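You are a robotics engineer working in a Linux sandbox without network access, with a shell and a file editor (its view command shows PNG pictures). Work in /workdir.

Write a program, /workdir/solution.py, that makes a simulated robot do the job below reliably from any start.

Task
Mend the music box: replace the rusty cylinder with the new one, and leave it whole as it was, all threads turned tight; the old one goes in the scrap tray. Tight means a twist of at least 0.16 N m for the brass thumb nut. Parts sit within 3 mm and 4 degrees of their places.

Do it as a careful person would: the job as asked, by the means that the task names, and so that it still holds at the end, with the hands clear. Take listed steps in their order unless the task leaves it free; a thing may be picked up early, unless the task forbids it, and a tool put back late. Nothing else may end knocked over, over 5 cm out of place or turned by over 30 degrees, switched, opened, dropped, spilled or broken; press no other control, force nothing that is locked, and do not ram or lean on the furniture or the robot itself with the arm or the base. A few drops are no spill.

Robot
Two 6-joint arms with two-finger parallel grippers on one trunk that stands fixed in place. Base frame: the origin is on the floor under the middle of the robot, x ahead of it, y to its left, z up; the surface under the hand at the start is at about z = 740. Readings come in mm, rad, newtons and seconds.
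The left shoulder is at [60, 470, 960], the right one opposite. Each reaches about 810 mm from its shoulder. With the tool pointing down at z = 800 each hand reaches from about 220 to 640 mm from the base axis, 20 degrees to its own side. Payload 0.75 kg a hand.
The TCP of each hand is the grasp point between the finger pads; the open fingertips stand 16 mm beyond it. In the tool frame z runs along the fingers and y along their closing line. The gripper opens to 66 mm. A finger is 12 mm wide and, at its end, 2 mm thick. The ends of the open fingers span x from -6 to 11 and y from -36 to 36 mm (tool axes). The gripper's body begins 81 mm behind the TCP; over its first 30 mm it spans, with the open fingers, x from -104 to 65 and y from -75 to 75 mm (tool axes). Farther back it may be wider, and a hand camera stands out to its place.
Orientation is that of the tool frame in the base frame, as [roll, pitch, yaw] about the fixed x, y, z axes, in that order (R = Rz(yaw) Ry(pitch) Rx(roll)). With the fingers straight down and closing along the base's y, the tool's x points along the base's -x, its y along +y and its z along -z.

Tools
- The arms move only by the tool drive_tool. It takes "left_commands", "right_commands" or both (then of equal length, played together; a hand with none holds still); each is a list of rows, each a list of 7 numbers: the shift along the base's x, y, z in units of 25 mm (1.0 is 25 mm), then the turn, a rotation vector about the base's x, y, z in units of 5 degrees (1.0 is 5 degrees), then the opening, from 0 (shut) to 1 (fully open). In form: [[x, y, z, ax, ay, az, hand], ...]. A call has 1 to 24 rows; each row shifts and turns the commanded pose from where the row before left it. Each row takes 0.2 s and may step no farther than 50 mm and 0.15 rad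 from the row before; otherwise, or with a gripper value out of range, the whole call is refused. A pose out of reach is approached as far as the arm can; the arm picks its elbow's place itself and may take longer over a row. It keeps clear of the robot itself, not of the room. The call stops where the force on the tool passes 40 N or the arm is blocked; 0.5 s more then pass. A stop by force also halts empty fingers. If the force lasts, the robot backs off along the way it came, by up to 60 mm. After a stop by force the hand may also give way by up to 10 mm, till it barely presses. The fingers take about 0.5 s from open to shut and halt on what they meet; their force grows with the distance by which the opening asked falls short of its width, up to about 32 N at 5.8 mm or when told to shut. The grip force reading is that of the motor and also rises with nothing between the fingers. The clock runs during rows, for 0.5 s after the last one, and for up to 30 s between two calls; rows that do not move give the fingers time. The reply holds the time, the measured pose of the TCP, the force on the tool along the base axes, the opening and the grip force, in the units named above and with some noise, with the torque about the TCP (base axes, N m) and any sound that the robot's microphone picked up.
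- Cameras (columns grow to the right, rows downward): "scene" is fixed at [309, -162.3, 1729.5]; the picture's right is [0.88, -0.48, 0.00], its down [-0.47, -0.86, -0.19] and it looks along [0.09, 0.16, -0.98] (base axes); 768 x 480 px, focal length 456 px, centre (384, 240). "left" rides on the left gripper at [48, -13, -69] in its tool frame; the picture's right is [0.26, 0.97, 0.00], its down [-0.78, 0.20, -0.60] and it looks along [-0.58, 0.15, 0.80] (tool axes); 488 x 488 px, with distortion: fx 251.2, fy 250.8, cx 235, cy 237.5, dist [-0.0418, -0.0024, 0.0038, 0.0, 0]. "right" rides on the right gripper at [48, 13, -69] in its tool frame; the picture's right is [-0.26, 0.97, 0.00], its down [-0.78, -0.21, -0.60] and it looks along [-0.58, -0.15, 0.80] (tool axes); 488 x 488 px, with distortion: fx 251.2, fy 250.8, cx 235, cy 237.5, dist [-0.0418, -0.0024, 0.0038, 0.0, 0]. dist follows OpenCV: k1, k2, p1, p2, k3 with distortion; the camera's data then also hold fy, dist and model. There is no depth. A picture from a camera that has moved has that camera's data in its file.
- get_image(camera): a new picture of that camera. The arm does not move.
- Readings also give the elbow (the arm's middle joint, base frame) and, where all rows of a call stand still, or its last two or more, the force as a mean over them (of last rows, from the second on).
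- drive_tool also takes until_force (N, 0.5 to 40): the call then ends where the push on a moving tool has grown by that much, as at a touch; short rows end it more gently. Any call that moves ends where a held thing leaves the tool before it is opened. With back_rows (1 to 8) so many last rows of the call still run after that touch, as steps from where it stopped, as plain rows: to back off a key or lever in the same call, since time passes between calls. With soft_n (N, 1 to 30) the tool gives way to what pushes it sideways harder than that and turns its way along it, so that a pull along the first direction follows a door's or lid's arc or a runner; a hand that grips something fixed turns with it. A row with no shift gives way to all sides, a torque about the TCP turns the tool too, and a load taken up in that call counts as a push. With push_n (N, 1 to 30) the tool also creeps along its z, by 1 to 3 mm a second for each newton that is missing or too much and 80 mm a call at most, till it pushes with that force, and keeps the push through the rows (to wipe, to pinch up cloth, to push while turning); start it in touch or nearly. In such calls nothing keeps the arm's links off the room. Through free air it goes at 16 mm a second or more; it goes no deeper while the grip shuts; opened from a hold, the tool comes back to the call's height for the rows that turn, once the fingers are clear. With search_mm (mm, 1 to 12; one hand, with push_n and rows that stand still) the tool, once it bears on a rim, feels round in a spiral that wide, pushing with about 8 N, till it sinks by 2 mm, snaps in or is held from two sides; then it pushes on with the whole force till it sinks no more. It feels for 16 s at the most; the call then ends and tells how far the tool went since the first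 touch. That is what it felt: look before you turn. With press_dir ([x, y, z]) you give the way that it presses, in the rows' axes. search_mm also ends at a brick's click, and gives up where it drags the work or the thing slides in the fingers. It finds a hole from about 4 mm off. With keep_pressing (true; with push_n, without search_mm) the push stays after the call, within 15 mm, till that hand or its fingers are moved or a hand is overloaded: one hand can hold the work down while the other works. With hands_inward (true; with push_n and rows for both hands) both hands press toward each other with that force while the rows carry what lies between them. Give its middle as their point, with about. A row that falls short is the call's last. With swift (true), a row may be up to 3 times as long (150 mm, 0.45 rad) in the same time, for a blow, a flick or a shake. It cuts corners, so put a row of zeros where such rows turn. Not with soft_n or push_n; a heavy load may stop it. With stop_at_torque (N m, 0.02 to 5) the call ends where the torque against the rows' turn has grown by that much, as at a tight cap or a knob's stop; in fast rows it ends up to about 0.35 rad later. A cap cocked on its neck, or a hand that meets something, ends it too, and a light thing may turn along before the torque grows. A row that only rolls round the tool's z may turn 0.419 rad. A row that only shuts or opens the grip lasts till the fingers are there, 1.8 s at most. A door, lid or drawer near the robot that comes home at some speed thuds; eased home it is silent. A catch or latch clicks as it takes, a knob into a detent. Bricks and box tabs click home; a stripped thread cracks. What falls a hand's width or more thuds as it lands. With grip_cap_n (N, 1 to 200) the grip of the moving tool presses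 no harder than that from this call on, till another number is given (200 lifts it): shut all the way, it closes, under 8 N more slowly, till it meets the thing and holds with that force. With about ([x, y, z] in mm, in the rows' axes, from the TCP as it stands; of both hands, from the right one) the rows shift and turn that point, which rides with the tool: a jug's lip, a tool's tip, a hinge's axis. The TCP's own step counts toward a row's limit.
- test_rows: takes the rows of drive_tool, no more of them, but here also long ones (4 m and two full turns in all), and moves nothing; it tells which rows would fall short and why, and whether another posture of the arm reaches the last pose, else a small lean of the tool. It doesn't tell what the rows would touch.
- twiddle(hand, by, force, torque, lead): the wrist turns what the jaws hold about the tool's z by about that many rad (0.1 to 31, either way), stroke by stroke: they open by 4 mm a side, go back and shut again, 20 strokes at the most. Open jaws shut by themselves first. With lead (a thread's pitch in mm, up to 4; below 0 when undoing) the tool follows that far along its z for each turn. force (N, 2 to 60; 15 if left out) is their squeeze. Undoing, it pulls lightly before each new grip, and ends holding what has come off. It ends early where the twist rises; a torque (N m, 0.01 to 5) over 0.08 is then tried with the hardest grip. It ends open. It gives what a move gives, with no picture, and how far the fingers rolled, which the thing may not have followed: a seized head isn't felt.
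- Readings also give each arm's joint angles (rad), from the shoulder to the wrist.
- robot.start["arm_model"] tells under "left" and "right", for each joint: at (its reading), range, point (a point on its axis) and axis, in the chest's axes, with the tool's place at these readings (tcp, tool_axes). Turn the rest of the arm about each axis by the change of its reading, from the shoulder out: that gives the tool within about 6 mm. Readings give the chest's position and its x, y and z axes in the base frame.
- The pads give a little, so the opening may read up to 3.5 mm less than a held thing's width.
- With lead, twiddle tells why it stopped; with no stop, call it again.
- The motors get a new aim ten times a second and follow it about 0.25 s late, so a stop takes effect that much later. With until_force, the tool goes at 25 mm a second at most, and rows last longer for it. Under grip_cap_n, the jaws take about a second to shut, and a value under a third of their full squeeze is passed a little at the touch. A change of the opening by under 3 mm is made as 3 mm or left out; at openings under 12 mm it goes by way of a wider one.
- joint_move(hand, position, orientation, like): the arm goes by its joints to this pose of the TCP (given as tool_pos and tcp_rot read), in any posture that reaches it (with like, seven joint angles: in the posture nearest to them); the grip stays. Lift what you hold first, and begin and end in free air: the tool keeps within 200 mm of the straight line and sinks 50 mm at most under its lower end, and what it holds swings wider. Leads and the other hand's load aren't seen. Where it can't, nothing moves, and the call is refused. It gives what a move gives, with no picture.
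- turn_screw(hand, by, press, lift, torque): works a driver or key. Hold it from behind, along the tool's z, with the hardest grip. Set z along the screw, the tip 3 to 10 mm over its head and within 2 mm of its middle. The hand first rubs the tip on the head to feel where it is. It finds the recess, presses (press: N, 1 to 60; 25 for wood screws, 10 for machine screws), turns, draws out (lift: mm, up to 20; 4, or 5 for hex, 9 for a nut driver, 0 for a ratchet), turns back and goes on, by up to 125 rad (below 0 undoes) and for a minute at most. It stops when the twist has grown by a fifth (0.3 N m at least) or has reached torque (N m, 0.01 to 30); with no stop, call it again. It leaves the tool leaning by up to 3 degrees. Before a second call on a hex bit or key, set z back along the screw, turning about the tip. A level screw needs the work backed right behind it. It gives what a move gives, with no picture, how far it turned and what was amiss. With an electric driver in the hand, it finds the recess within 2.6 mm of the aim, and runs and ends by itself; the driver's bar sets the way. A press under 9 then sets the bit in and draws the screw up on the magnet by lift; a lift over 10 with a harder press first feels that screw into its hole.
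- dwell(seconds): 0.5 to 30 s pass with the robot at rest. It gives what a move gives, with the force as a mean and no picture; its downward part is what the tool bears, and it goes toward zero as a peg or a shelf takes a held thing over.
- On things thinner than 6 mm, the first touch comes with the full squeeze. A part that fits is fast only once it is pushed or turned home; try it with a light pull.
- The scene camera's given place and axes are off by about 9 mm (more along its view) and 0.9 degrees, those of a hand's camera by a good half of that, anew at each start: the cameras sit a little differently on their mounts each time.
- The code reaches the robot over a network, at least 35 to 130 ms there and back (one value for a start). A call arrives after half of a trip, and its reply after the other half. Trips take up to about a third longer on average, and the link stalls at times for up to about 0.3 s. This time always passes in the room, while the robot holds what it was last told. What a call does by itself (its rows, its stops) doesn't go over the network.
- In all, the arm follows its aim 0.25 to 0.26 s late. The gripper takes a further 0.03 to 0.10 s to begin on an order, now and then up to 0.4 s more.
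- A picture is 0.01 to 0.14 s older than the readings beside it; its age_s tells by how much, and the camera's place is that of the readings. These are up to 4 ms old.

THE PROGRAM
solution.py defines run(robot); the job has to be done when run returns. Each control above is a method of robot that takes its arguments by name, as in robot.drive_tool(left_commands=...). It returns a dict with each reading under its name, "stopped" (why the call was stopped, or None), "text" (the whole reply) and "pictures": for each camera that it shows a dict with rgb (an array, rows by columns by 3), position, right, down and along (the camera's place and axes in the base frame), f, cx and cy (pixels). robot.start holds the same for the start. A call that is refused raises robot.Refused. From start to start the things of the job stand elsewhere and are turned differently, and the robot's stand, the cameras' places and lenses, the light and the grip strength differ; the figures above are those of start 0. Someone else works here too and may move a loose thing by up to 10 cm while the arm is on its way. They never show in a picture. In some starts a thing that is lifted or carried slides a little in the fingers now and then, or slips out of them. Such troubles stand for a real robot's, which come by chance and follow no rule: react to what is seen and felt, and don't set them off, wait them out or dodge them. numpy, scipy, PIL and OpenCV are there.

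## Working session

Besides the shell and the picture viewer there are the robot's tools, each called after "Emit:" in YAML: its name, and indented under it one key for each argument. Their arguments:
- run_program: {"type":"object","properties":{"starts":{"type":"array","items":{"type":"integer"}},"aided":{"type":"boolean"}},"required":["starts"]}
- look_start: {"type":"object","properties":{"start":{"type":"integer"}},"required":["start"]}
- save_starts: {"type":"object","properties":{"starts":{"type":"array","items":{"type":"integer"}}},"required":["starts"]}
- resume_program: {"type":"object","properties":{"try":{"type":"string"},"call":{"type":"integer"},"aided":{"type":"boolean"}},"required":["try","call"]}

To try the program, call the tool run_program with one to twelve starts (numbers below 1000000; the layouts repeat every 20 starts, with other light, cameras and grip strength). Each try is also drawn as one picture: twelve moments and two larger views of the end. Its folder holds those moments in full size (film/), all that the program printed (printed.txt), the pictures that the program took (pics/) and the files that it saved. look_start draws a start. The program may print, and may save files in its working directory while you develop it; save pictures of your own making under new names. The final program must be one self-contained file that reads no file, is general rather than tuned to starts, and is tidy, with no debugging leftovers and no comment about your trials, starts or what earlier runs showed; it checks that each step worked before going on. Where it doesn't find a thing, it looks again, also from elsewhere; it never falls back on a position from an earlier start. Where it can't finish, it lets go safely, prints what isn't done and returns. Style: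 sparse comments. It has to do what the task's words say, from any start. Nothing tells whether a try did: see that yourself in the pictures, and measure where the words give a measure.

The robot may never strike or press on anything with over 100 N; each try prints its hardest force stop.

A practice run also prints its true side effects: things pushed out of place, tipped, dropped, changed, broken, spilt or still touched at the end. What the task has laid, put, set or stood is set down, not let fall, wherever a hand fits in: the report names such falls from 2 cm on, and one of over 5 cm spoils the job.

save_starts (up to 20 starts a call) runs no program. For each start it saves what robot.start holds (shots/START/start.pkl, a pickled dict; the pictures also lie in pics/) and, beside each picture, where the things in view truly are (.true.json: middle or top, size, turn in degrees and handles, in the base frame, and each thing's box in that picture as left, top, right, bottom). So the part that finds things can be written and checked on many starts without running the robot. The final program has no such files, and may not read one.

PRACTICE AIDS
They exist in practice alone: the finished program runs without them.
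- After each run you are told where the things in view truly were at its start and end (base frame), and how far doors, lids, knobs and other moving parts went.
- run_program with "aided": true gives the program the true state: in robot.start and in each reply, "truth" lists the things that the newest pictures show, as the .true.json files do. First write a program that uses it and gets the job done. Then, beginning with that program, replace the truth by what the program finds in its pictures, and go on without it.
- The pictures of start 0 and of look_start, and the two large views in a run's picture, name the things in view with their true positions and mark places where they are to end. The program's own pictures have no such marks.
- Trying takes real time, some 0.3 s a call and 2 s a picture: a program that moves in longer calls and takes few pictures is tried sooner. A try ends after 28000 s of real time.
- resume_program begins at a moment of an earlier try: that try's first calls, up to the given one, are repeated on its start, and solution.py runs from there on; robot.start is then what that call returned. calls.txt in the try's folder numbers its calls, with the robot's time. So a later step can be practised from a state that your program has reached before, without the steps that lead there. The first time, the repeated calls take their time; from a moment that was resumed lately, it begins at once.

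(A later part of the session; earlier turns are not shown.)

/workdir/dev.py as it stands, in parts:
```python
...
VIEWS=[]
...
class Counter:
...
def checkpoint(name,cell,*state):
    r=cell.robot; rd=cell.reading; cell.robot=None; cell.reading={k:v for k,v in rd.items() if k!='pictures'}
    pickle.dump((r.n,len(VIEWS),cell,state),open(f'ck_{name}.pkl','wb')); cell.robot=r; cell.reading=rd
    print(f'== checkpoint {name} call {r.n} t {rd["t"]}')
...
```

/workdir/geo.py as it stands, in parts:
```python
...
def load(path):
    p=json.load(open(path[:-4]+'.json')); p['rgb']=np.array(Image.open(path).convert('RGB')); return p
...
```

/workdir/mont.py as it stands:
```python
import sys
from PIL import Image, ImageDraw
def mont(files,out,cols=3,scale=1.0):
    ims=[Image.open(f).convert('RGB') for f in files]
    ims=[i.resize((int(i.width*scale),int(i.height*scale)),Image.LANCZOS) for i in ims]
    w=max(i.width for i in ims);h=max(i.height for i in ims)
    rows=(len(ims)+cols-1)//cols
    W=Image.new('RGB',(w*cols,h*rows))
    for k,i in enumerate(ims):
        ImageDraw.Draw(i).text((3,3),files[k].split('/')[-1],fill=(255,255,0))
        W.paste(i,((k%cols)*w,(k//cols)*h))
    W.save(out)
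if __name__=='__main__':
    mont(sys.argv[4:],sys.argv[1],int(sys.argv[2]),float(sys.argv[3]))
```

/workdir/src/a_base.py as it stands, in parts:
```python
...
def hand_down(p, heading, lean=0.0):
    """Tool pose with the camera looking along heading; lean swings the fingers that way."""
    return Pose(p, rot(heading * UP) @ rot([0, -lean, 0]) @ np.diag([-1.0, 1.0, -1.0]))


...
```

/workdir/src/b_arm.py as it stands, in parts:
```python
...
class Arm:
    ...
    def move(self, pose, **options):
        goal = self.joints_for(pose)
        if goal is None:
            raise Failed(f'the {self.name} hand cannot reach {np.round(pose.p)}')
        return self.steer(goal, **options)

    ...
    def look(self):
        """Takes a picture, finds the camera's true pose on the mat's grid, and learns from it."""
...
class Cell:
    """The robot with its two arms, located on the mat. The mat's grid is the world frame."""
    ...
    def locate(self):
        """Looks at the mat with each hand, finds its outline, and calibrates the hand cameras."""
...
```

```bash
cd /workdir; cat > an5.py <<'E'
from dev import *
for run in ('011_start0','011_start3'):
    L=pickle.load(open(f'runs/{run}/log.pkl','rb'))
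    print(run)
    for j in (1,2,0,4,3,5):
        S=[l for l in L if l['tag']==f'j{j}']
        c0=S[0]['c']; q0=S[0]['q']
        print(' joint',j)
        print('  c  ',' '.join('%5.1f'%(1e3*(l['c'][j]-c0[j])) for l in S[::2]))
        print('  q  ',' '.join('%5.1f'%(1e3*(l['q'][j]-c0[j])) for l in S[::2]))
        tau=[ (l['J'].T@np.r_[l['F'][:3],l['F'][3:]*1000])[j]/1000 for l in S[::2]]
        print('  tau',' '.join('%5.2f'%t for t in tau))
        oth=np.array([l['q']-q0 for l in S]); print('  others range',1e3*(oth.max(0)-oth.min(0)))
E
python3 an5.py
```

```text
011_start0
 joint 1
  c     0.0   4.0   8.0  12.0  16.0  20.0  20.0  16.0  12.0   8.0   4.0  -0.0  -4.0  -8.0 -12.0 -16.0 -20.0 -20.0 -16.0 -12.0  -8.0  -4.0   0.0   4.0   8.0  10.0  10.0
  q    -3.9   1.1   4.5  14.0  15.9  19.0  19.1  20.6  21.2  21.0  20.8  19.7  19.1  18.5  13.0  11.8   6.5   4.5   4.7   3.0   3.4   2.4   3.3   3.2   6.5   8.2   7.8
  tau -0.52 -0.36 -0.33  0.61 -0.05 -0.18 -0.20  0.07  0.12 -0.27  0.17  0.11  0.05  0.86 -0.05  0.43  0.84  0.51  0.01  0.18 -0.61  0.27 -0.35 -0.29 -0.36 -0.41 -0.35
  others range [ 3.05 25.27  6.25  3.11 11.72  2.23]
 joint 2
  c     0.0   4.0   8.0  12.0  16.0  20.0  20.0  16.0  12.0   8.0   4.0  -0.0  -4.0  -8.0 -12.0 -16.0 -20.0 -20.0 -16.0 -12.0  -8.0  -4.0  -0.0   4.0   8.0  10.0  10.0
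  q    -6.5  -5.4   2.0   6.0   9.3  12.4  13.1  13.2  10.0   9.6   3.9  -4.1  -4.2  -9.0 -11.7 -20.1 -23.7 -21.7 -21.1 -22.3 -19.3 -18.5  -8.7  -9.3  -4.2   0.6   3.8
  tau  0.53 -0.20 -0.53 -0.45 -0.53 -0.36 -0.20  0.71 -0.37  0.79  0.87  1.20  0.53  1.09  1.06  1.01  1.04 -0.24  0.23 -0.94  0.02 -0.08 -0.77 -0.70 -0.92 -0.82 -0.50
  others range [ 1.71  8.65 36.97  4.77 15.32  2.4 ]
 joint 0
  c     0.0   1.4   2.8   4.2   5.6   7.0   7.0   5.6   4.2   2.8   1.4   0.0  -1.4  -2.8  -4.2  -5.6  -7.0  -7.0  -5.6  -4.2  -2.8  -1.4  -0.0   1.4   2.8   3.5   3.5
  q    -0.5  -0.9   0.6   1.4   3.8   5.3   5.2   5.2   5.2   5.2   5.6   5.0   4.5  -1.1  -1.2  -1.2  -3.3  -3.3  -3.5  -3.5  -3.6  -3.6  -3.5  -3.3   0.2   1.6   1.7
  tau  0.12 -0.38 -0.01 -0.01  0.14  0.02 -0.16  0.19 -0.15 -0.36  0.41 -0.09 -0.17 -0.22  0.16  0.42 -0.11  0.21  0.46  0.13 -0.21 -0.55 -0.13 -0.23  0.11 -0.00 -0.14
  others range [ 9.29  3.01  7.43  3.59 14.27  5.24]
 joint 4
  c     0.0   2.0   4.0   6.0   8.0  10.0  10.0   8.0   6.0   4.0   2.0   0.0  -2.0  -4.0  -6.0  -8.0 -10.0 -10.0  -8.0  -6.0  -4.0  -2.0  -0.0   2.0   4.0   5.0   5.0
  q    22.0  21.7  21.3  21.3  20.6  21.0  20.9  23.5  23.5  19.7  19.7  19.7  20.3  16.8  14.9  12.0  11.9  11.9  11.6  11.1  10.9  10.3  11.6  11.7  11.3  11.9  11.7
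  tau  0.15 -0.05 -0.17 -0.16 -0.51 -0.49 -0.25 -0.01 -0.06 -0.20 -0.11  0.01  0.39  0.39  0.13 -0.29  0.04 -0.17 -0.44 -0.10 -0.16 -0.23 -0.06 -0.23 -0.24 -0.49 -0.34
  others range [ 1.24  2.68 10.04  4.78 13.45  2.35]
 joint 3
  c     0.0   2.0   4.0   6.0   8.0  10.0  10.0   8.0   6.0   4.0   2.0   0.0  -2.0  -4.0  -6.0  -8.0 -10.0 -10.0  -8.0  -6.0  -4.0  -2.0  -0.0   2.0   4.0   5.0   5.0
  q    -0.0  -0.0  -0.0   2.8   2.8   2.8   2.7   2.7   4.2   4.2   2.1   2.1   0.6  -1.0  -1.0  -1.0  -5.4  -5.4  -5.4  -6.1  -6.0  -3.1  -3.8  -3.8  -3.8  -3.8  -1.6
  tau -0.10 -0.09 -0.12 -0.03 -0.15  0.08 -0.15 -0.13  0.05  0.15 -0.11 -0.15  0.14  0.07  0.12  0.14 -0.22  0.01  0.03 -0.04 -0.03 -0.02 -0.16  0.18 -0.16  0.00 -0.08
  others range [ 3.16  2.9   8.   10.32  9.56  4.83]
 joint 5
  c     0.0   2.0   4.0   6.0   8.0  10.0  10.0   8.0   6.0   4.0   2.0   0.0  -2.0  -4.0  -6.0  -8.0 -10.0 -10.0  -8.0  -6.0  -4.0  -2.0  -0.0   2.0   4.0   5.0   5.0
  q    -2.1  -2.1  -0.1  -0.1  -0.1  -0.6  -0.6   1.4   1.2   1.2   1.1   1.2  -0.9  -6.8  -6.8  -6.8  -8.7  -8.7  -8.7  -9.8  -9.8  -9.8 -10.0  -4.0  -3.9  -2.0  -3.0
  tau -0.06 -0.04  0.01 -0.01 -0.02 -0.05 -0.01 -0.03  0.01  0.00  0.00 -0.01  0.03  0.01  0.02  0.01 -0.01 -0.01  0.00 -0.03  0.01 -0.01 -0.01  0.00 -0.03 -0.02  0.04
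  others range [ 2.31  2.15  4.83  7.75  9.92 11.33]
011_start3
 joint 1
  c     0.0   4.0   8.0  12.0  16.0  20.0  20.0  16.0  12.0   8.0   4.0  -0.0  -4.0  -8.0 -12.0 -16.0 -20.0 -20.0 -16.0 -12.0  -8.0  -4.0   0.0   4.0   8.0  10.0  10.0
  q    -8.5   0.7   1.8   1.2  11.9  12.8  12.3  13.3  13.2  13.1  13.4  12.8  12.4   9.5   8.6   1.5   0.9   0.1  -1.5  -2.5  -3.8  -2.7  -2.8  -1.9   1.1   1.7   2.6
  tau -0.39  0.27 -0.01 -0.55  0.06 -0.24  0.46  0.30  0.22 -0.41  0.03  0.44 -0.28  0.27  0.39  0.52  0.59  0.60 -0.04 -0.30  0.28  0.24 -0.01 -0.21  0.27 -0.29 -0.27
  others range [ 5.03 22.55  9.4   4.89 15.04  5.97]
 joint 2
  c     0.0   4.0   8.0  12.0  16.0  20.0  20.0  16.0  12.0   8.0   4.0  -0.0  -4.0  -8.0 -12.0 -16.0 -20.0 -20.0 -16.0 -12.0  -8.0  -4.0  -0.0   4.0   8.0  10.0  10.0
  q     5.6   6.7   9.5  14.1  20.2  24.9  27.9  25.9  19.5  13.1  11.6  10.1   2.7   0.9  -1.2  -9.8 -16.8 -16.0 -12.7  -7.5  -5.1  -2.2   1.8   3.9  12.4  15.2  14.4
  tau -0.55  0.18 -0.13 -0.48 -0.05 -0.46 -0.06  1.16  0.25  1.04  0.20  0.59  1.12  0.76  0.72  1.09  0.88  0.28 -0.88  0.04 -0.37 -0.47 -0.66 -0.51 -1.04  0.11  0.08
  others range [ 1.49  7.12 44.88  6.18 14.54  3.15]
 joint 0
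  c     0.0   1.4   2.8   4.2   5.6   7.0   7.0   5.6   4.2   2.8   1.4  -0.0  -1.4  -2.8  -4.2  -5.6  -7.0  -7.0  -5.6  -4.2  -2.8  -1.4  -0.0   1.4   2.8   3.5   3.5
  q    -0.6  -0.5   1.3   1.9   3.2   3.3   3.3   3.6   3.6   3.6   3.6   3.4   3.3   2.0   1.7  -0.7  -1.7  -1.8  -2.0  -2.0  -1.8  -1.8  -1.8  -0.6   0.1   0.5   0.8
  tau -0.61 -0.26 -0.21  0.22  0.14  0.09  0.14 -0.11 -0.31  0.01  0.20  0.25 -0.11  0.37  0.01  0.16 -0.14 -0.15 -0.12  0.05  0.07 -0.38  0.04  0.39 -0.15 -0.09 -0.07
  others range [5.57 1.87 3.7  1.64 6.96 6.02]
 joint 4
  c     0.0   2.0   4.0   6.0   8.0  10.0  10.0   8.0   6.0   4.0   2.0   0.0  -2.0  -4.0  -6.0  -8.0 -10.0 -10.0  -8.0  -6.0  -4.0  -2.0  -0.0   2.0   4.0   5.0   5.0
  q    10.4  11.8  11.2  10.8  10.4  18.1  18.1  17.8  18.4  16.8  18.0  15.2   4.9   4.0   3.6   3.6   3.6   4.4   4.6   4.4   4.4   2.7   4.3   3.4   4.8  12.0  12.0
  tau -0.55 -0.23 -0.04 -0.23 -0.27  0.15  0.18  0.43  0.02 -0.03 -0.08  0.21 -0.42 -0.31 -0.09  0.28  0.39  0.43  0.13 -0.15 -0.09 -0.38 -0.07 -0.46 -0.45 -0.10 -0.08
  others range [ 3.54  1.78  4.66  4.27 15.94  7.38]
 joint 3
  c     0.0   2.0   4.0   6.0   8.0  10.0  10.0   8.0   6.0   4.0   2.0   0.0  -2.0  -4.0  -6.0  -8.0 -10.0 -10.0  -8.0  -6.0  -4.0  -2.0   0.0   2.0   4.0   5.0   5.0
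  q    -1.5  -1.5  -1.5   4.4   4.3   4.4   4.5   4.4   4.4   4.4   3.7   5.8   4.3  -7.2  -7.2  -7.2  -7.5  -7.5  -7.5  -7.5  -7.5  -7.5  -3.0  -3.0  -3.0   2.2   2.1
  tau -0.10  0.13  0.03  0.03  0.12  0.08 -0.01 -0.11  0.15  0.21 -0.15  0.20  0.16  0.02  0.07 -0.02 -0.04  0.00  0.04 -0.21  0.04  0.12 -0.13 -0.09  0.06 -0.05  0.06
  others range [ 1.73  1.49  5.14 13.31  5.29  8.25]
 joint 5
  c     0.0   2.0   4.0   6.0   8.0  10.0  10.0   8.0   6.0   4.0   2.0   0.0  -2.0  -4.0  -6.0  -8.0 -10.0 -10.0  -8.0  -6.0  -4.0  -2.0   0.0   2.0   4.0   5.0   5.0
  q    -7.3   0.5  -0.1   0.0   0.0   4.9   4.7   4.7   7.6   4.9   2.9   1.3   1.3  -4.0  -4.2  -4.2 -10.3 -10.4 -10.4 -10.6 -10.4  -4.0  -4.0  -3.2  -3.0  -3.0  -3.0
  tau  0.02 -0.00  0.00  0.01  0.04  0.04  0.01 -0.02 -0.02  0.01  0.03  0.02  0.01  0.03  0.02 -0.02  0.03  0.03  0.02  0.03  0.07 -0.01 -0.04 -0.01 -0.01 -0.02 -0.01
  others range [ 1.06  3.55 10.47  2.2  13.54 18.22]
```

```bash
cd /workdir; cat > an5.py <<'E'
from dev import *
for run in ('011_start0',):
    L=pickle.load(open(f'runs/{run}/log.pkl','rb'))
    for j in (0,5):
        S=[l for l in L if l['tag']==f'j{j}']
        c0=S[0]['c']; q0=S[0]['q']
        print(' joint',j)
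        for k in range(6):
            print('  q%d '%k,' '.join('%4.0f'%(1e3*(l['q'][k]-q0[k])) for l in S[:42]))
        for k in range(3):
            print('  p%d '%k,' '.join('%4.1f'%((l['J']@(l['q']-q0))[k]) for l in S[:42]))
        print(np.diff([l['t'] for l in S])[:10])
E
python3 an5.py; head -30 runs/011_start0/calls.txt
```

```text
 joint 0
  q0     0   -0   -0    1    1    2    2    4    4    4    6    6    6    6    6    6    6    6    6    6    6    6    6    5    5    1   -1   -1   -1   -1   -1   -3   -3   -3   -3   -3   -3   -3   -3   -3   -3   -3
  q1     0    2    1    1    0    0   -0    1    1    1    1    1    1    1    1    1    0    0    0    1    1    1    1    1    1    1    1    1    1    1    1    2    2    2    2    1    1    1    1    2    2    2
  q2     0   -2   -2   -0    0    1    1   -1   -1   -1   -1   -1    0    0    0    0    1    1    1   -0   -0   -0    0   -2   -2   -1   -1   -1   -2   -2   -2   -2   -2   -1   -1   -1   -1   -1   -1   -2   -2   -2
  q3     0    1    1    1    1    1    3    1    1    1    1    1    1    1    1    1    1    1    1   -0   -0   -0   -0   -0   -0    3    3    3    3    3    3    3    3    3    3    3    3    3    3    3    3    3
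  q4     0    3    3    2    2    1   -1    4    4    4    4    4    3    3    3    3    3    3    3    5    5    5    5    6    7    6    6    6    6    6    6    7    7    6    6    6    6    6    6    7    7    7
  q5     0   -0   -1    1    1    1   -4   -1   -1   -1    0    0    0    0    0    0    0    0    0    1    1    1    0    0   -0   -4   -1   -1   -2   -2   -2   -2   -2   -2   -2   -2   -2   -2   -2   -2   -2   -2
  p0   0.0 -0.0 -0.0 -0.6 -0.7 -0.9 -1.1 -2.0 -2.0 -2.0 -2.5 -2.5 -2.5 -2.5 -2.5 -2.5 -2.6 -2.6 -2.6 -2.6 -2.6 -2.6 -2.5 -2.2 -2.1 -1.3 -0.8 -0.8 -0.7 -0.7 -0.7 -0.2 -0.2 -0.2 -0.2 -0.2 -0.2 -0.2 -0.2 -0.1 -0.1 -0.1
  p1   0.0  0.0  0.1 -0.2 -0.2 -0.3 -0.9 -1.2 -1.2 -1.2 -1.7 -1.7 -1.6 -1.6 -1.6 -1.5 -1.5 -1.5 -1.5 -1.4 -1.4 -1.4 -1.1 -1.1 -1.1  0.0  0.4  0.4  0.4  0.4  0.4  1.1  1.1  1.1  1.1  1.2  1.2  1.2  1.2  1.2  1.2  1.2
  p2   0.0 -0.1 -0.1 -0.1 -0.2 -0.2 -0.3 -0.1 -0.1 -0.1 -0.1 -0.2 -0.4 -0.4 -0.4 -0.4 -0.4 -0.4 -0.4 -0.4 -0.4 -0.5 -0.4  0.1  0.2 -0.1 -0.2 -0.2 -0.2 -0.2 -0.2 -0.2 -0.2 -0.3 -0.3 -0.3 -0.3 -0.2 -0.2 -0.2 -0.2 -0.2
[0.7 0.8 0.8 0.7 0.8 0.7 0.8 0.7 0.8 0.7]
 joint 5
  q0     0    0   -0   -0   -0   -0   -0   -0   -0   -0   -1   -1   -1   -1   -1   -1   -1   -1   -1   -1   -1   -1   -1   -1   -1   -1   -1   -1   -1   -1   -1   -1   -1   -1   -1   -1   -1   -1   -2   -2   -2   -2
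  q1     0   -0   -0    0    0    0    1    1    1   -0   -0   -0   -0   -0   -0    0    0    0    0    0    0    0    0    1    1    0    0    0   -0    0    0    0    0    0    0    0    0    1   -0   -0   -0   -1
  q2     0    0   -0   -1   -1   -1   -2   -2   -2   -1   -1   -1   -1   -1   -1   -1   -1   -2   -1   -2   -2   -2   -2    0    2    2    2    2    2    2    1    1    1    1    1    1    1    1    2    2    2    2
  q3     0    0   -0    3    3    3    3    3    3    4    4    4    4    4    4    4    4    4    4    4    4    4    4    5    5    6    6    6    6    6    6    6    6    6    6    6    6    6    8    8    8    8
  q4     0   -0    0    1    1    1    1    1    1    2    2    2    2    2    2    2    2    2    2    2    2    3    3   -3   -4   -1   -1   -1   -1   -1   -1   -1   -1   -1   -1   -1   -1   -0   -2   -2   -2   -2
  q5     0    0    0    0    2    2    2    2    2    2    2    2    2    2    3    3    3    3    3    3    3    3    3    2    1   -5   -5   -5   -5   -5   -5   -7   -7   -7   -7   -7   -7   -7   -8   -8   -8   -8
  p0   0.0 -0.1 -0.0 -0.3 -0.3 -0.3 -0.2 -0.2 -0.2 -0.5 -0.4 -0.4 -0.4 -0.4 -0.4 -0.3 -0.3 -0.3 -0.3 -0.3 -0.2 -0.2 -0.2  0.0  0.0 -0.8 -0.8 -0.8 -0.8 -0.8 -0.7 -0.7 -0.7 -0.7 -0.7 -0.7 -0.7 -0.6 -0.6 -0.6 -0.6 -0.6
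  p1   0.0 -0.0  0.0 -0.4 -0.4 -0.5 -0.5 -0.5 -0.5 -0.3 -0.3 -0.3 -0.3 -0.3 -0.3 -0.3 -0.3 -0.3 -0.3 -0.3 -0.3 -0.3 -0.4 -0.6 -0.5 -0.3 -0.3 -0.3 -0.3 -0.4 -0.4 -0.4 -0.4 -0.4 -0.4 -0.4 -0.4 -0.4 -0.4 -0.5 -0.4 -0.4
  p2   0.0 -0.0  0.1  0.1  0.1  0.1  0.2  0.2  0.2  0.3  0.3  0.3  0.3  0.3  0.3  0.3  0.3  0.4  0.3  0.4  0.4  0.5  0.5 -0.6 -0.8 -0.7 -0.7 -0.7 -0.6 -0.6 -0.6 -0.6 -0.6 -0.5 -0.5 -0.5 -0.5 -0.4 -0.4 -0.4 -0.4 -0.3
[0.8 0.7 0.8 0.7 0.8 0.7 0.8 0.7 0.8 0.7]
1 2.0 s drive_tool
2 3.1 s drive_tool
3 3.9 s drive_tool
4 4.6 s drive_tool
5 5.4 s drive_tool
6 6.1 s drive_tool
7 6.9 s drive_tool
8 7.6 s drive_tool
9 8.4 s drive_tool
10 9.1 s drive_tool
11 9.9 s drive_tool
12 10.6 s drive_tool
13 11.4 s drive_tool
14 12.1 s drive_tool
15 12.9 s drive_tool
16 13.6 s drive_tool
17 14.4 s drive_tool
18 15.2 s drive_tool
19 15.9 s drive_tool
20 16.6 s drive_tool
21 17.4 s drive_tool
22 18.2 s drive_tool
23 18.9 s drive_tool
24 19.7 s drive_tool
25 20.4 s drive_tool
26 21.2 s drive_tool
27 21.9 s drive_tool
28 22.7 s drive_tool
29 23.4 s drive_tool
30 24.2 s drive_tool
```

```bash
cd /workdir; for d in runs/*; do echo $d $(ls $d/views 2>/dev/null | wc -l); done | tr '\n' ';'; cat show.py meas.py; cat shots/3/pics/*scene*.true.json | head -c 2500
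```

```text
runs/002_start0 0;runs/003_start0 0;runs/004_start0 0;runs/004_start1 0;runs/004_start11 0;runs/004_start17 0;runs/004_start2 0;runs/004_start9 0;runs/005_start2 14;runs/006_start5 26;runs/007_start5 15;runs/008_start5 28;runs/009_start5 31;runs/010_start5 24;runs/011_start0 0;runs/011_start3 0;import sys
from dev import *
run=sys.argv[1]; fs=sorted(glob.glob(f'/workdir/runs/{run}*/views/*.pkl'))
idx=[int(a) for a in sys.argv[4:]]
if idx: fs=[f for f in fs if int(f[-7:-4]) in idx] if min(idx)>=0 else fs[idx[0]:]
cols=int(sys.argv[2]); sc=float(sys.argv[3]); ims=[]
for f in fs:
    v=loadview(f); im=cv2.resize((255*(v.rgb/255.)**.75).astype(np.uint8),None,fx=sc,fy=sc,interpolation=cv2.INTER_CUBIC if sc>1 else cv2.INTER_AREA)
    cv2.putText(im,f'{f[-7:-4]} {v.tag} {v.hand[0]}',(2,12),0,.45,(255,255,0)); ims.append(im)
sheet(ims,cols)
from dev import *
import json
def truth_of(start):
    t={}
    for f in glob.glob(f'/workdir/shots/{start}/**/*.true.json',recursive=True):
        j=json.load(open(f)); 
        for x in (j['things'] if isinstance(j,dict) else j): t.setdefault(x['name']+str(np.round(x.get('centre',0))),x)
    return list(t.values())
def ortho(v,F,z,xr,yr,s=4,grid=10,plane='xy'):
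    xs=np.arange(xr[0],xr[1],1/s); ys=np.arange(yr[1],yr[0],-1/s)
    X,Y=np.meshgrid(xs,ys); Z=np.full_like(X,z)
    P={'xy':np.dstack([X,Y,Z]),'xz':np.dstack([X,Z,Y]),'yz':np.dstack([Z,X,Y])}[plane]
    uv=v.project(F(P)).astype(np.float32)
    im=cv2.remap(v.rgb,uv[...,0],uv[...,1],cv2.INTER_CUBIC)
    im=(255*(im/255.)**0.7).astype(np.uint8)
    for x in range(int(np.ceil(xr[0]/grid))*grid,int(xr[1]),grid):
        u=int((x-xr[0])*s); im[::6,u]=(0,255,0); cv2.putText(im,str(x),(u+1,10),0,0.33,(255,255,0))
    for y in range(int(np.ceil(yr[0]/grid))*grid+grid,int(yr[1]),grid):
        w=int((yr[1]-y)*s); im[w,::6]=(0,255,0); cv2.putText(im,str(y),(0,w-1),0,0.33,(255,255,0))
    return im
def tri(obs):
    A=np.zeros((3,3));b=np.zeros(3);L=[]
    for v,uv in obs:
        d=unit(v.rays(np.array([uv],float))[0]@v.pose.R.T); M=np.eye(3)-np.outer(d,d); A+=M;b+=M@v.pose.p;L.append((M,v.pose.p))
    p=np.linalg.solve(A,b); return p,[np.linalg.norm(M@(p-c)) for M,c in L]
def fit_params(builder,p0,views,pose,others=(),names=None,its=6,sd=2.0):
    """builder(p)->Shape ; least squares on the shape's numbers"""
    p=np.array(p0,float)
    for it in range(its):
        Js=[];W=[];S=[]
        sh=builder(p)
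        for v in views:
            po=pose if isinstance(pose,Pose) else pose(v)
            s=Sighting(v,sh,po,others,4)
            if not len(s.points): continue
            eye=po.inv()(v.pose.p); P,_=sh.edges(eye)
            idx=[np.argmin(np.abs(P-q).sum(1)) for q in s.points]
            J=[]
            for k in range(len(p)):
                for h in (1e-3,-1e-3):
                    q=p.copy(); q[k]+=h; P2,_=builder(q).edges(eye)
                    if len(P2)==len(P): break
                J.append(((v.project(po(P2[idx]))-s.uv)*s.normals).sum(1)/h if len(P2)==len(P) else np.zeros(len(idx)))
            Js.append(np.array(J).T); w,st=s.peaks(); W.append(w); S.append(st)
        J=np.vstack(Js);W=np.vstack(W);S=np.vstack(S); x=np.zeros(len(p))
        for width in np.repeat([2.5,1.5] if it<its-2 else [1,.8],4):
            e=W-(J@x)[:,None]; w=S*np.exp(-.5*(e/width)**2); w/=w.sum(1,keepdims=True)+.25
            info=J.T@(J*w.sum(1)[:,None])+np.eye(len(p))/sd**2
            x=x+np.linalg.solve(info,J.T@(w*e).sum(1)-(p+x-p0)/sd**2)
        p+=x
    print('share',(S*np.exp(-.5*(e/.8)**2)).max(1).mean())
    if names: print(' '.join('%s=%.2f(%.2f)'%a for a in zip(names.split(),p,np.sqrt(np.diag(np.linalg.inv(info))))))
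    return p
{"time_s": 0.0, "things": [{"name": "walnut music box case", "centre": [434.0, 101.0, 788.0], "size": [261.0, 120.0, 85.0], "yaw": -52.0, "tilt": 0, "foot_top_z": [746.0, 831.0], "box": [320, 295, 453, 333]}, {"name": "new cylinder", "centre": [332.0, -156.0, 767.0], "size": [118.0, 31.0, 31.0], "yaw": -89.0, "tilt": 0, "foot_top_z": [751.0, 783.0], "box": [351, 336, 383, 370]}, {"name": "steel bridge", "centre": [437.0, 117.0, 830.0], "size": [188.0, 24.0, 24.0], "yaw": -52.0, "tilt": 0, "foot_top_z": [818.0, 842.0]}, {"name": "glazed cover", "centre": [428.0, 109.0, 832.0], "size": [238.0, 118.0, 94.0], "yaw": -52.0, "tilt": 0, "foot_top_z": [785.0, 879.0], "box": [319, 250, 453, 314]}, {"name": "brass thumb nut", "centre": [386.0, 181.0, 836.0], "size": [26.0, 26.0, 27.0], "yaw": -52.0, "tilt": 0, "foot_top_z": [823.0, 850.0], "box": [350, 259, 362, 265]}, {"name": "brass thumb nut", "centre": [488.0, 52.0, 836.0], "size": [26.0, 26.0, 27.0], "yaw": -52.0, "tilt": 0, "foot_top_z": [823.0, 850.0]}, {"name": "rusty cylinder", "centre": [437.0, 117.0, 815.0], "size": [118.0, 31.0, 31.0], "yaw": -52.0, "tilt": 0, "foot_top_z": [799.0, 830.0]}, {"name": "scrap tray", "top": [498.0, -174.0, 750.0], "size": [184.0, 104.0], "yaw": -89.0}, {"name": "blue craft board", "centre": [407.0, 85.0, 755.0], "size": [860.0, 360.0, 31.0], "yaw": -89.0, "tilt": 0, "foot_top_z": [740.0, 771.0], "box": [263, 277, 571, 430]}, {"name": "scrap tray", "centre": [498.0, -174.0, 759.0], "size": [190.0, 110.0, 26.0], "yaw": -89.0, "tilt": 0, "foot_top_z": [746.0, 772.0], "box": [422, 326, 531, 384]}]}
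```

```bash
cd /workdir; cat > solution.py <<'E'
import sys; sys.path.insert(0,'/workdir')
from dev import *
def run(robot):
    cell=Cell(Counter(robot))
    views=cell.locate()
    os.makedirs('views',exist_ok=True)
    for v,h in zip(views,('left','right')):
        v.tag='over'; v.hand=h; VIEWS.append(v)
        pickle.dump({k:x for k,x in v.__dict__.items() if k not in ('smooth','light','free')},open('views/%03d.pkl'%(len(VIEWS)-1),'wb'))
    T={}
    def note():
        for x in cell.robot.truth: T[x['name']+str('centre' in x)+str(np.round(np.array(x.get('centre',0))/20))]=x
    for x in robot.start['truth']: T[x['name']+str('centre' in x)+str(np.round(np.array(x.get('centre',0))/20))]=x
    note()
    cell.left.move(cell.base*hand_down((330,200,980),-0.2,-0.1)); cell.left.look('l2'); note()
    cell.right.move(cell.base*hand_down((270,-250,960),0,-0.2)); cell.right.look('r2'); note()
    pickle.dump((list(T.values()),cell.base,cell.left.foot,cell.right.foot),open('truth.pkl','wb'))
    checkpoint('a',cell)
E
```

```text
(no output)
```

Emit:
run_program:
  starts: [100,101,102,103,104,105,106,107,108,109]
  aided: true

```text
start 100: the program crashed; ended at 16 s after 15 calls; force stops 0; side effects: none; picture: runs/012_start100/film.png
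truly, at the start (base frame, mm): walnut music box case middle [416.0, 78.0, 788.0], turned -99.0 degrees; new cylinder middle [311.0, -214.0, 767.0], turned -90.0 degrees; steel bridge middle [429.0, 86.0, 830.0], turned -99.0 degrees; glazed cover middle [417.0, 88.0, 832.0], turned -99.0 degrees; brass thumb nut middle [443.0, 167.0, 836.0], turned -99.0 degrees; brass thumb nut middle [416.0, 5.0, 836.0], turned -99.0 degrees; rusty cylinder middle [429.0, 86.0, 815.0], turned -99.0 degrees; scrap tray top [476.0, -235.0, 750.0], turned -90.0 degrees; blue craft board middle [389.0, 26.0, 755.0], turned -90.0 degrees; scrap tray middle [476.0, -235.0, 759.0], turned -90.0 degrees
truly, at the end (base frame, mm): walnut music box case middle [416.0, 78.0, 788.0], turned -99.0 degrees; new cylinder middle [311.0, -214.0, 767.0], turned -90.0 degrees; steel bridge middle [429.0, 86.0, 830.0], turned -99.0 degrees; glazed cover middle [417.0, 88.0, 832.0], turned -99.0 degrees; brass thumb nut middle [443.0, 167.0, 836.0], turned -99.0 degrees; brass thumb nut middle [416.0, 5.0, 836.0], turned -99.0 degrees; rusty cylinder middle [429.0, 86.0, 815.0], turned -99.0 degrees; scrap tray top [476.0, -235.0, 750.0], turned -90.0 degrees; scrap tray middle [476.0, -235.0, 759.0], turned -90.0 degrees; blue craft board middle [389.0, 26.0, 755.0], turned -90.0 degrees
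Traceback (most recent call last):
  File "solution.py", line 5, in run
    views=cell.locate()
  File "/workdir/src/b_arm.py", line 353, in locate
    raise Failed(f'the {arm.name} hand does not find the craft board')
dev.Failed: the right hand does not find the craft board

start 101: the program ran to its end; ended at 14 s after 13 calls; force stops 0; side effects: none; picture: runs/012_start101/film.png
truly, at the start (base frame, mm): walnut music box case middle [409.0, 54.0, 788.0], turned -76.0 degrees; new cylinder middle [342.0, -181.0, 760.0], turned 147.0 degrees; steel bridge middle [418.0, 67.0, 830.0], turned -76.0 degrees; glazed cover middle [407.0, 65.0, 832.0], turned -76.0 degrees; brass thumb nut middle [399.0, 147.0, 836.0], turned -76.0 degrees; brass thumb nut middle [438.0, -12.0, 836.0], turned -76.0 degrees; rusty cylinder middle [418.0, 67.0, 815.0], turned -76.0 degrees; scrap tray top [483.0, -210.0, 750.0], turned -92.0 degrees; blue craft board middle [407.0, 55.0, 755.0], turned -92.0 degrees; scrap tray middle [483.0, -210.0, 759.0], turned -92.0 degrees; music box leaflet middle [725.0, 38.0, 873.0], turned -87.0 degrees
truly, at the end (base frame, mm): walnut music box case middle [409.0, 54.0, 788.0], turned -76.0 degrees; new cylinder middle [342.0, -181.0, 760.0], turned 147.0 degrees; steel bridge middle [418.0, 67.0, 830.0], turned -76.0 degrees; glazed cover middle [407.0, 65.0, 832.0], turned -76.0 degrees; brass thumb nut middle [399.0, 147.0, 836.0], turned -76.0 degrees; brass thumb nut middle [438.0, -12.0, 836.0], turned -76.0 degrees; rusty cylinder middle [418.0, 67.0, 815.0], turned -76.0 degrees; scrap tray top [483.0, -210.0, 750.0], turned -92.0 degrees; blue craft board middle [407.0, 55.0, 755.0], turned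 -92.0 degrees; scrap tray middle [483.0, -210.0, 759.0], turned -92.0 degrees; music box leaflet middle [725.0, 38.0, 873.0], turned -87.0 degrees
== checkpoint a call 13 t 13.7

start 102: the program ran to its end; ended at 18 s after 16 calls; force stops 0; side effects: none; picture: runs/012_start102/film.png
truly, at the start (base frame, mm): walnut music box case middle [450.0, 34.0, 788.0], turned -86.0 degrees; new cylinder middle [313.0, -199.0, 760.0], turned 167.0 degrees; steel bridge middle [462.0, 46.0, 830.0], turned -86.0 degrees; glazed cover middle [450.0, 45.0, 832.0], turned -86.0 degrees; brass thumb nut middle [456.0, 127.0, 836.0], turned -86.0 degrees; brass thumb nut middle [467.0, -36.0, 836.0], turned -86.0 degrees; rusty cylinder middle [462.0, 46.0, 815.0], turned -86.0 degrees; scrap tray top [444.0, -223.0, 750.0], turned -90.0 degrees; blue craft board middle [362.0, 39.0, 755.0], turned -90.0 degrees; scrap tray middle [444.0, -223.0, 759.0], turned -90.0 degrees
truly, at the end (base frame, mm): walnut music box case middle [450.0, 34.0, 788.0], turned -86.0 degrees; new cylinder middle [313.0, -199.0, 760.0], turned 167.0 degrees; steel bridge middle [462.0, 46.0, 830.0], turned -86.0 degrees; glazed cover middle [450.0, 45.0, 832.0], turned -86.0 degrees; brass thumb nut middle [456.0, 127.0, 836.0], turned -86.0 degrees; brass thumb nut middle [467.0, -36.0, 836.0], turned -86.0 degrees; rusty cylinder middle [462.0, 46.0, 815.0], turned -86.0 degrees; scrap tray top [444.0, -223.0, 750.0], turned -90.0 degrees; scrap tray middle [444.0, -223.0, 759.0], turned -90.0 degrees; blue craft board middle [362.0, 39.0, 755.0], turned -90.0 degrees; music box leaflet middle [667.0, -32.0, 873.0], turned -89.0 degrees
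== checkpoint a call 16 t 17.9

start 103: the program ran to its end; ended at 14 s after 13 calls; force stops 0; side effects: none; picture: runs/012_start103/film.png
truly, at the start (base frame, mm): walnut music box case middle [434.0, 101.0, 788.0], turned -52.0 degrees; new cylinder middle [332.0, -157.0, 767.0], turned -89.0 degrees; steel bridge middle [437.0, 116.0, 830.0], turned -52.0 degrees; glazed cover middle [428.0, 109.0, 832.0], turned -52.0 degrees; brass thumb nut middle [386.0, 181.0, 836.0], turned -52.0 degrees; brass thumb nut middle [488.0, 52.0, 836.0], turned -52.0 degrees; rusty cylinder middle [437.0, 116.0, 815.0], turned -52.0 degrees; scrap tray top [498.0, -175.0, 750.0], turned -89.0 degrees; scrap tray middle [498.0, -175.0, 759.0], turned -89.0 degrees; blue craft board middle [407.0, 85.0, 755.0], turned -89.0 degrees; music box leaflet middle [734.0, 64.0, 873.0], turned -87.0 degrees
truly, at the end (base frame, mm): walnut music box case middle [434.0, 101.0, 788.0], turned -52.0 degrees; new cylinder middle [332.0, -157.0, 767.0], turned -89.0 degrees; steel bridge middle [437.0, 116.0, 830.0], turned -52.0 degrees; glazed cover middle [428.0, 109.0, 832.0], turned -52.0 degrees; brass thumb nut middle [386.0, 181.0, 836.0], turned -52.0 degrees; brass thumb nut middle [488.0, 52.0, 836.0], turned -52.0 degrees; rusty cylinder middle [437.0, 116.0, 815.0], turned -52.0 degrees; scrap tray top [498.0, -175.0, 750.0], turned -89.0 degrees; blue craft board middle [407.0, 85.0, 755.0], turned -89.0 degrees; scrap tray middle [498.0, -175.0, 759.0], turned -89.0 degrees; music box leaflet middle [734.0, 64.0, 873.0], turned -87.0 degrees
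== checkpoint a call 13 t 14.3

start 104: the program ran to its end; ended at 12 s after 10 calls; force stops 0; side effects: none; picture: runs/012_start104/film.png
truly, at the start (base frame, mm): walnut music box case middle [446.0, 239.0, 788.0], turned -47.0 degrees; new cylinder middle [345.0, -46.0, 760.0], turned 13.0 degrees; steel bridge middle [447.0, 255.0, 830.0], turned -47.0 degrees; glazed cover middle [438.0, 246.0, 832.0], turned -47.0 degrees; brass thumb nut middle [392.0, 315.0, 836.0], turned -47.0 degrees; brass thumb nut middle [503.0, 194.0, 836.0], turned -47.0 degrees; rusty cylinder middle [447.0, 255.0, 815.0], turned -47.0 degrees; scrap tray top [480.0, -95.0, 750.0], turned -91.0 degrees; scrap tray middle [480.0, -95.0, 759.0], turned -91.0 degrees; blue craft board middle [401.0, 169.0, 755.0], turned -91.0 degrees
truly, at the end (base frame, mm): walnut music box case middle [446.0, 239.0, 788.0], turned -47.0 degrees; new cylinder middle [345.0, -46.0, 760.0], turned 13.0 degrees; steel bridge middle [447.0, 255.0, 830.0], turned -47.0 degrees; glazed cover middle [438.0, 246.0, 832.0], turned -47.0 degrees; brass thumb nut middle [392.0, 315.0, 836.0], turned -47.0 degrees; brass thumb nut middle [503.0, 194.0, 836.0], turned -47.0 degrees; rusty cylinder middle [447.0, 255.0, 815.0], turned -47.0 degrees; scrap tray top [480.0, -95.0, 750.0], turned -91.0 degrees; blue craft board middle [401.0, 169.0, 755.0], turned -91.0 degrees; scrap tray middle [480.0, -95.0, 759.0], turned -91.0 degrees; keepsake box middle [595.0, -450.0, 764.0], turned -90.0 degrees; music box leaflet middle [755.0, 167.0, 873.0], turned -97.0 degrees
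== checkpoint a call 10 t 11.8

start 105: the program ran to its end; ended at 11 s after 10 calls; force stops 0; side effects: none; picture: runs/012_start105/film.png
truly, at the start (base frame, mm): walnut music box case middle [395.0, 128.0, 788.0], turned -85.0 degrees; new cylinder middle [319.0, -145.0, 760.0], turned 133.0 degrees; steel bridge middle [406.0, 139.0, 830.0], turned -85.0 degrees; glazed cover middle [394.0, 138.0, 832.0], turned -85.0 degrees; brass thumb nut middle [400.0, 221.0, 836.0], turned -85.0 degrees; brass thumb nut middle [413.0, 58.0, 836.0], turned -85.0 degrees; rusty cylinder middle [406.0, 139.0, 815.0], turned -85.0 degrees; scrap tray top [449.0, -162.0, 750.0], turned -88.0 degrees; scrap tray middle [449.0, -162.0, 759.0], turned -88.0 degrees; blue craft board middle [353.0, 96.0, 755.0], turned -88.0 degrees; music box leaflet middle [692.0, 96.0, 873.0], turned -86.0 degrees
truly, at the end (base frame, mm): walnut music box case middle [395.0, 128.0, 788.0], turned -85.0 degrees; new cylinder middle [319.0, -145.0, 760.0], turned 133.0 degrees; steel bridge middle [406.0, 139.0, 830.0], turned -85.0 degrees; glazed cover middle [394.0, 138.0, 832.0], turned -85.0 degrees; brass thumb nut middle [400.0, 221.0, 836.0], turned -85.0 degrees; brass thumb nut middle [413.0, 58.0, 836.0], turned -85.0 degrees; rusty cylinder middle [406.0, 139.0, 815.0], turned -85.0 degrees; scrap tray top [449.0, -162.0, 750.0], turned -88.0 degrees; blue craft board middle [353.0, 96.0, 755.0], turned -88.0 degrees; scrap tray middle [449.0, -162.0, 759.0], turned -88.0 degrees; music box leaflet middle [692.0, 96.0, 873.0], turned -86.0 degrees; keepsake box middle [545.0, -500.0, 764.0], turned -90.0 degrees
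== checkpoint a call 10 t 11.1

start 106: the program ran to its end; ended at 13 s after 13 calls; force stops 0; side effects: none; picture: runs/012_start106/film.png
truly, at the start (base frame, mm): walnut music box case middle [452.0, 112.0, 788.0], turned -45.0 degrees; new cylinder middle [348.0, -296.0, 760.0], turned -22.0 degrees; steel bridge middle [453.0, 128.0, 830.0], turned -45.0 degrees; glazed cover middle [444.0, 120.0, 832.0], turned -45.0 degrees; brass thumb nut middle [395.0, 186.0, 836.0], turned -45.0 degrees; brass thumb nut middle [510.0, 70.0, 836.0], turned -45.0 degrees; rusty cylinder middle [453.0, 128.0, 815.0], turned -45.0 degrees; scrap tray top [488.0, -310.0, 750.0], turned -91.0 degrees; blue craft board middle [410.0, -46.0, 755.0], turned -91.0 degrees; scrap tray middle [488.0, -310.0, 759.0], turned -91.0 degrees
truly, at the end (base frame, mm): walnut music box case middle [452.0, 112.0, 788.0], turned -45.0 degrees; new cylinder middle [348.0, -296.0, 760.0], turned -22.0 degrees; steel bridge middle [453.0, 128.0, 830.0], turned -45.0 degrees; glazed cover middle [444.0, 120.0, 832.0], turned -45.0 degrees; brass thumb nut middle [395.0, 186.0, 836.0], turned -45.0 degrees; brass thumb nut middle [510.0, 70.0, 836.0], turned -45.0 degrees; rusty cylinder middle [453.0, 128.0, 815.0], turned -45.0 degrees; scrap tray top [488.0, -310.0, 750.0], turned -91.0 degrees; scrap tray middle [488.0, -310.0, 759.0], turned -91.0 degrees; blue craft board middle [410.0, -46.0, 755.0], turned -91.0 degrees
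== checkpoint a call 13 t 13.4

start 107: the program ran to its end; ended at 18 s after 16 calls; force stops 0; side effects: none; picture: runs/012_start107/film.png
truly, at the start (base frame, mm): walnut music box case middle [425.0, 127.0, 788.0], turned -119.0 degrees; new cylinder middle [349.0, -260.0, 760.0], turned 134.0 degrees; steel bridge middle [440.0, 130.0, 830.0], turned -119.0 degrees; glazed cover middle [430.0, 136.0, 832.0], turned -119.0 degrees; brass thumb nut middle [480.0, 202.0, 836.0], turned -119.0 degrees; brass thumb nut middle [401.0, 58.0, 836.0], turned -119.0 degrees; rusty cylinder middle [440.0, 130.0, 815.0], turned -119.0 degrees; scrap tray top [491.0, -281.0, 750.0], turned -91.0 degrees; blue craft board middle [411.0, -17.0, 755.0], turned -91.0 degrees; scrap tray middle [491.0, -281.0, 759.0], turned -91.0 degrees; music box leaflet middle [740.0, 18.0, 873.0], turned -91.0 degrees
truly, at the end (base frame, mm): walnut music box case middle [425.0, 127.0, 788.0], turned -119.0 degrees; new cylinder middle [349.0, -260.0, 760.0], turned 134.0 degrees; steel bridge middle [440.0, 130.0, 830.0], turned -119.0 degrees; glazed cover middle [430.0, 136.0, 832.0], turned -119.0 degrees; brass thumb nut middle [480.0, 202.0, 836.0], turned -119.0 degrees; brass thumb nut middle [401.0, 58.0, 836.0], turned -119.0 degrees; rusty cylinder middle [440.0, 130.0, 815.0], turned -119.0 degrees; scrap tray top [491.0, -281.0, 750.0], turned -91.0 degrees; scrap tray middle [491.0, -281.0, 759.0], turned -91.0 degrees; blue craft board middle [411.0, -17.0, 755.0], turned -91.0 degrees
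== checkpoint a call 16 t 18.2

start 108: the program ran to its end; ended at 11 s after 10 calls; force stops 0; side effects: none; picture: runs/012_start108/film.png
truly, at the start (base frame, mm): walnut music box case middle [445.0, 50.0, 788.0], turned -50.0 degrees; new cylinder middle [350.0, -207.0, 760.0], turned 157.0 degrees; steel bridge middle [447.0, 66.0, 830.0], turned -50.0 degrees; glazed cover middle [438.0, 58.0, 832.0], turned -50.0 degrees; brass thumb nut middle [394.0, 128.0, 836.0], turned -50.0 degrees; brass thumb nut middle [500.0, 3.0, 836.0], turned -50.0 degrees; rusty cylinder middle [447.0, 66.0, 815.0], turned -50.0 degrees; scrap tray top [499.0, -247.0, 750.0], turned -90.0 degrees; blue craft board middle [415.0, 15.0, 755.0], turned -90.0 degrees; scrap tray middle [499.0, -247.0, 759.0], turned -90.0 degrees
truly, at the end (base frame, mm): walnut music box case middle [445.0, 50.0, 788.0], turned -50.0 degrees; new cylinder middle [350.0, -207.0, 760.0], turned 157.0 degrees; steel bridge middle [447.0, 66.0, 830.0], turned -50.0 degrees; glazed cover middle [438.0, 58.0, 832.0], turned -50.0 degrees; brass thumb nut middle [394.0, 128.0, 836.0], turned -50.0 degrees; brass thumb nut middle [500.0, 3.0, 836.0], turned -50.0 degrees; rusty cylinder middle [447.0, 66.0, 815.0], turned -50.0 degrees; scrap tray top [499.0, -247.0, 750.0], turned -90.0 degrees; blue craft board middle [415.0, 15.0, 755.0], turned -90.0 degrees; scrap tray middle [499.0, -247.0, 759.0], turned -90.0 degrees
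== checkpoint a call 10 t 11.2

start 109: the program ran to its end; ended at 11 s after 10 calls; force stops 0; side effects: none; picture: runs/012_start109/film.png
truly, at the start (base frame, mm): walnut music box case middle [452.0, 23.0, 788.0], turned -106.0 degrees; new cylinder middle [339.0, -237.0, 760.0], turned 46.0 degrees; steel bridge middle [467.0, 30.0, 830.0], turned -106.0 degrees; glazed cover middle [455.0, 33.0, 832.0], turned -106.0 degrees; brass thumb nut middle [490.0, 109.0, 836.0], turned -106.0 degrees; brass thumb nut middle [444.0, -49.0, 836.0], turned -106.0 degrees; rusty cylinder middle [467.0, 30.0, 815.0], turned -106.0 degrees; scrap tray top [478.0, -259.0, 750.0], turned -90.0 degrees; blue craft board middle [392.0, 3.0, 755.0], turned -90.0 degrees; scrap tray middle [478.0, -259.0, 759.0], turned -90.0 degrees
truly, at the end (base frame, mm): walnut music box case middle [452.0, 23.0, 788.0], turned -106.0 degrees; new cylinder middle [339.0, -237.0, 760.0], turned 46.0 degrees; steel bridge middle [467.0, 30.0, 830.0], turned -106.0 degrees; glazed cover middle [455.0, 33.0, 832.0], turned -106.0 degrees; brass thumb nut middle [490.0, 109.0, 836.0], turned -106.0 degrees; brass thumb nut middle [444.0, -49.0, 836.0], turned -106.0 degrees; rusty cylinder middle [467.0, 30.0, 815.0], turned -106.0 degrees; scrap tray top [478.0, -259.0, 750.0], turned -90.0 degrees; scrap tray middle [478.0, -259.0, 759.0], turned -90.0 degrees; blue craft board middle [392.0, 3.0, 755.0], turned -90.0 degrees
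== checkpoint a call 10 t 11.3
```

```bash
cd /workdir; ls runs/012_start100/pics runs/012_start102/pics; cat runs/012_start100/pics/*right*.json | head -c 900; python3 mont.py v/o1.png 4 0.7 $(ls runs/012_start100/pics/*right*.png | tail -4) $(ls runs/012_start102/pics/*t.png | tail -6|head -4)
```

```text
runs/012_start100/pics:
000_left.json
000_left.png
000_right.json
000_right.png
000_scene.json
000_scene.png
003_left.json
003_left.png
007_right.json
007_right.png
010_right.json
010_right.png
014_right.json
014_right.png
017_right.json
017_right.png

runs/012_start102/pics:
000_left.json
000_left.png
000_right.json
000_right.png
000_scene.json
000_scene.png
003_left.json
003_left.png
007_right.json
007_right.png
010_right.json
010_right.png
014_right.json
014_right.png
016_left.json
016_left.png
019_right.json
019_right.png
{"position": [290.4, -87.1, 1094.2], "right": [0.2537, 0.9671, -0.0141], "down": [0.7823, -0.1967, 0.591], "along": [0.5688, -0.1609, -0.8066], "f": 251.2, "cx": 235.0, "cy": 237.5, "fy": 250.8, "dist": [-0.0418, -0.0024, 0.0038, 0.0, 0], "model": "radial", "age_s": 0.049}{"position": [257.0, -217.8, 1117.5], "right": [0.2496, 0.9669, -0.0532], "down": [0.8778, -0.2029, 0.4338], "along": [0.4087, -0.1549, -0.8994], "f": 251.2, "cx": 235.0, "cy": 237.5, "fy": 250.8, "dist": [-0.0418, -0.0024, 0.0038, 0.0, 0], "model": "radial", "age_s": 0.037}{"position": [268.6, -145.2, 1137.2], "right": [0.2532, 0.966, -0.0527], "down": [0.8796, -0.2071, 0.4283], "along": [0.4028, -0.1548, -0.9021], "f": 251.2, "cx": 235.0, "cy": 237.5, "fy": 250.8, "dist": [-0.0418, -0.0024, 0.0038, 0.0, 0], "model": "radial", "age_s": 0.047}{"position": [225.9, -278.7, 1138.4], "right": [0.2532, 0.9666, -0.0397], "dow
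```

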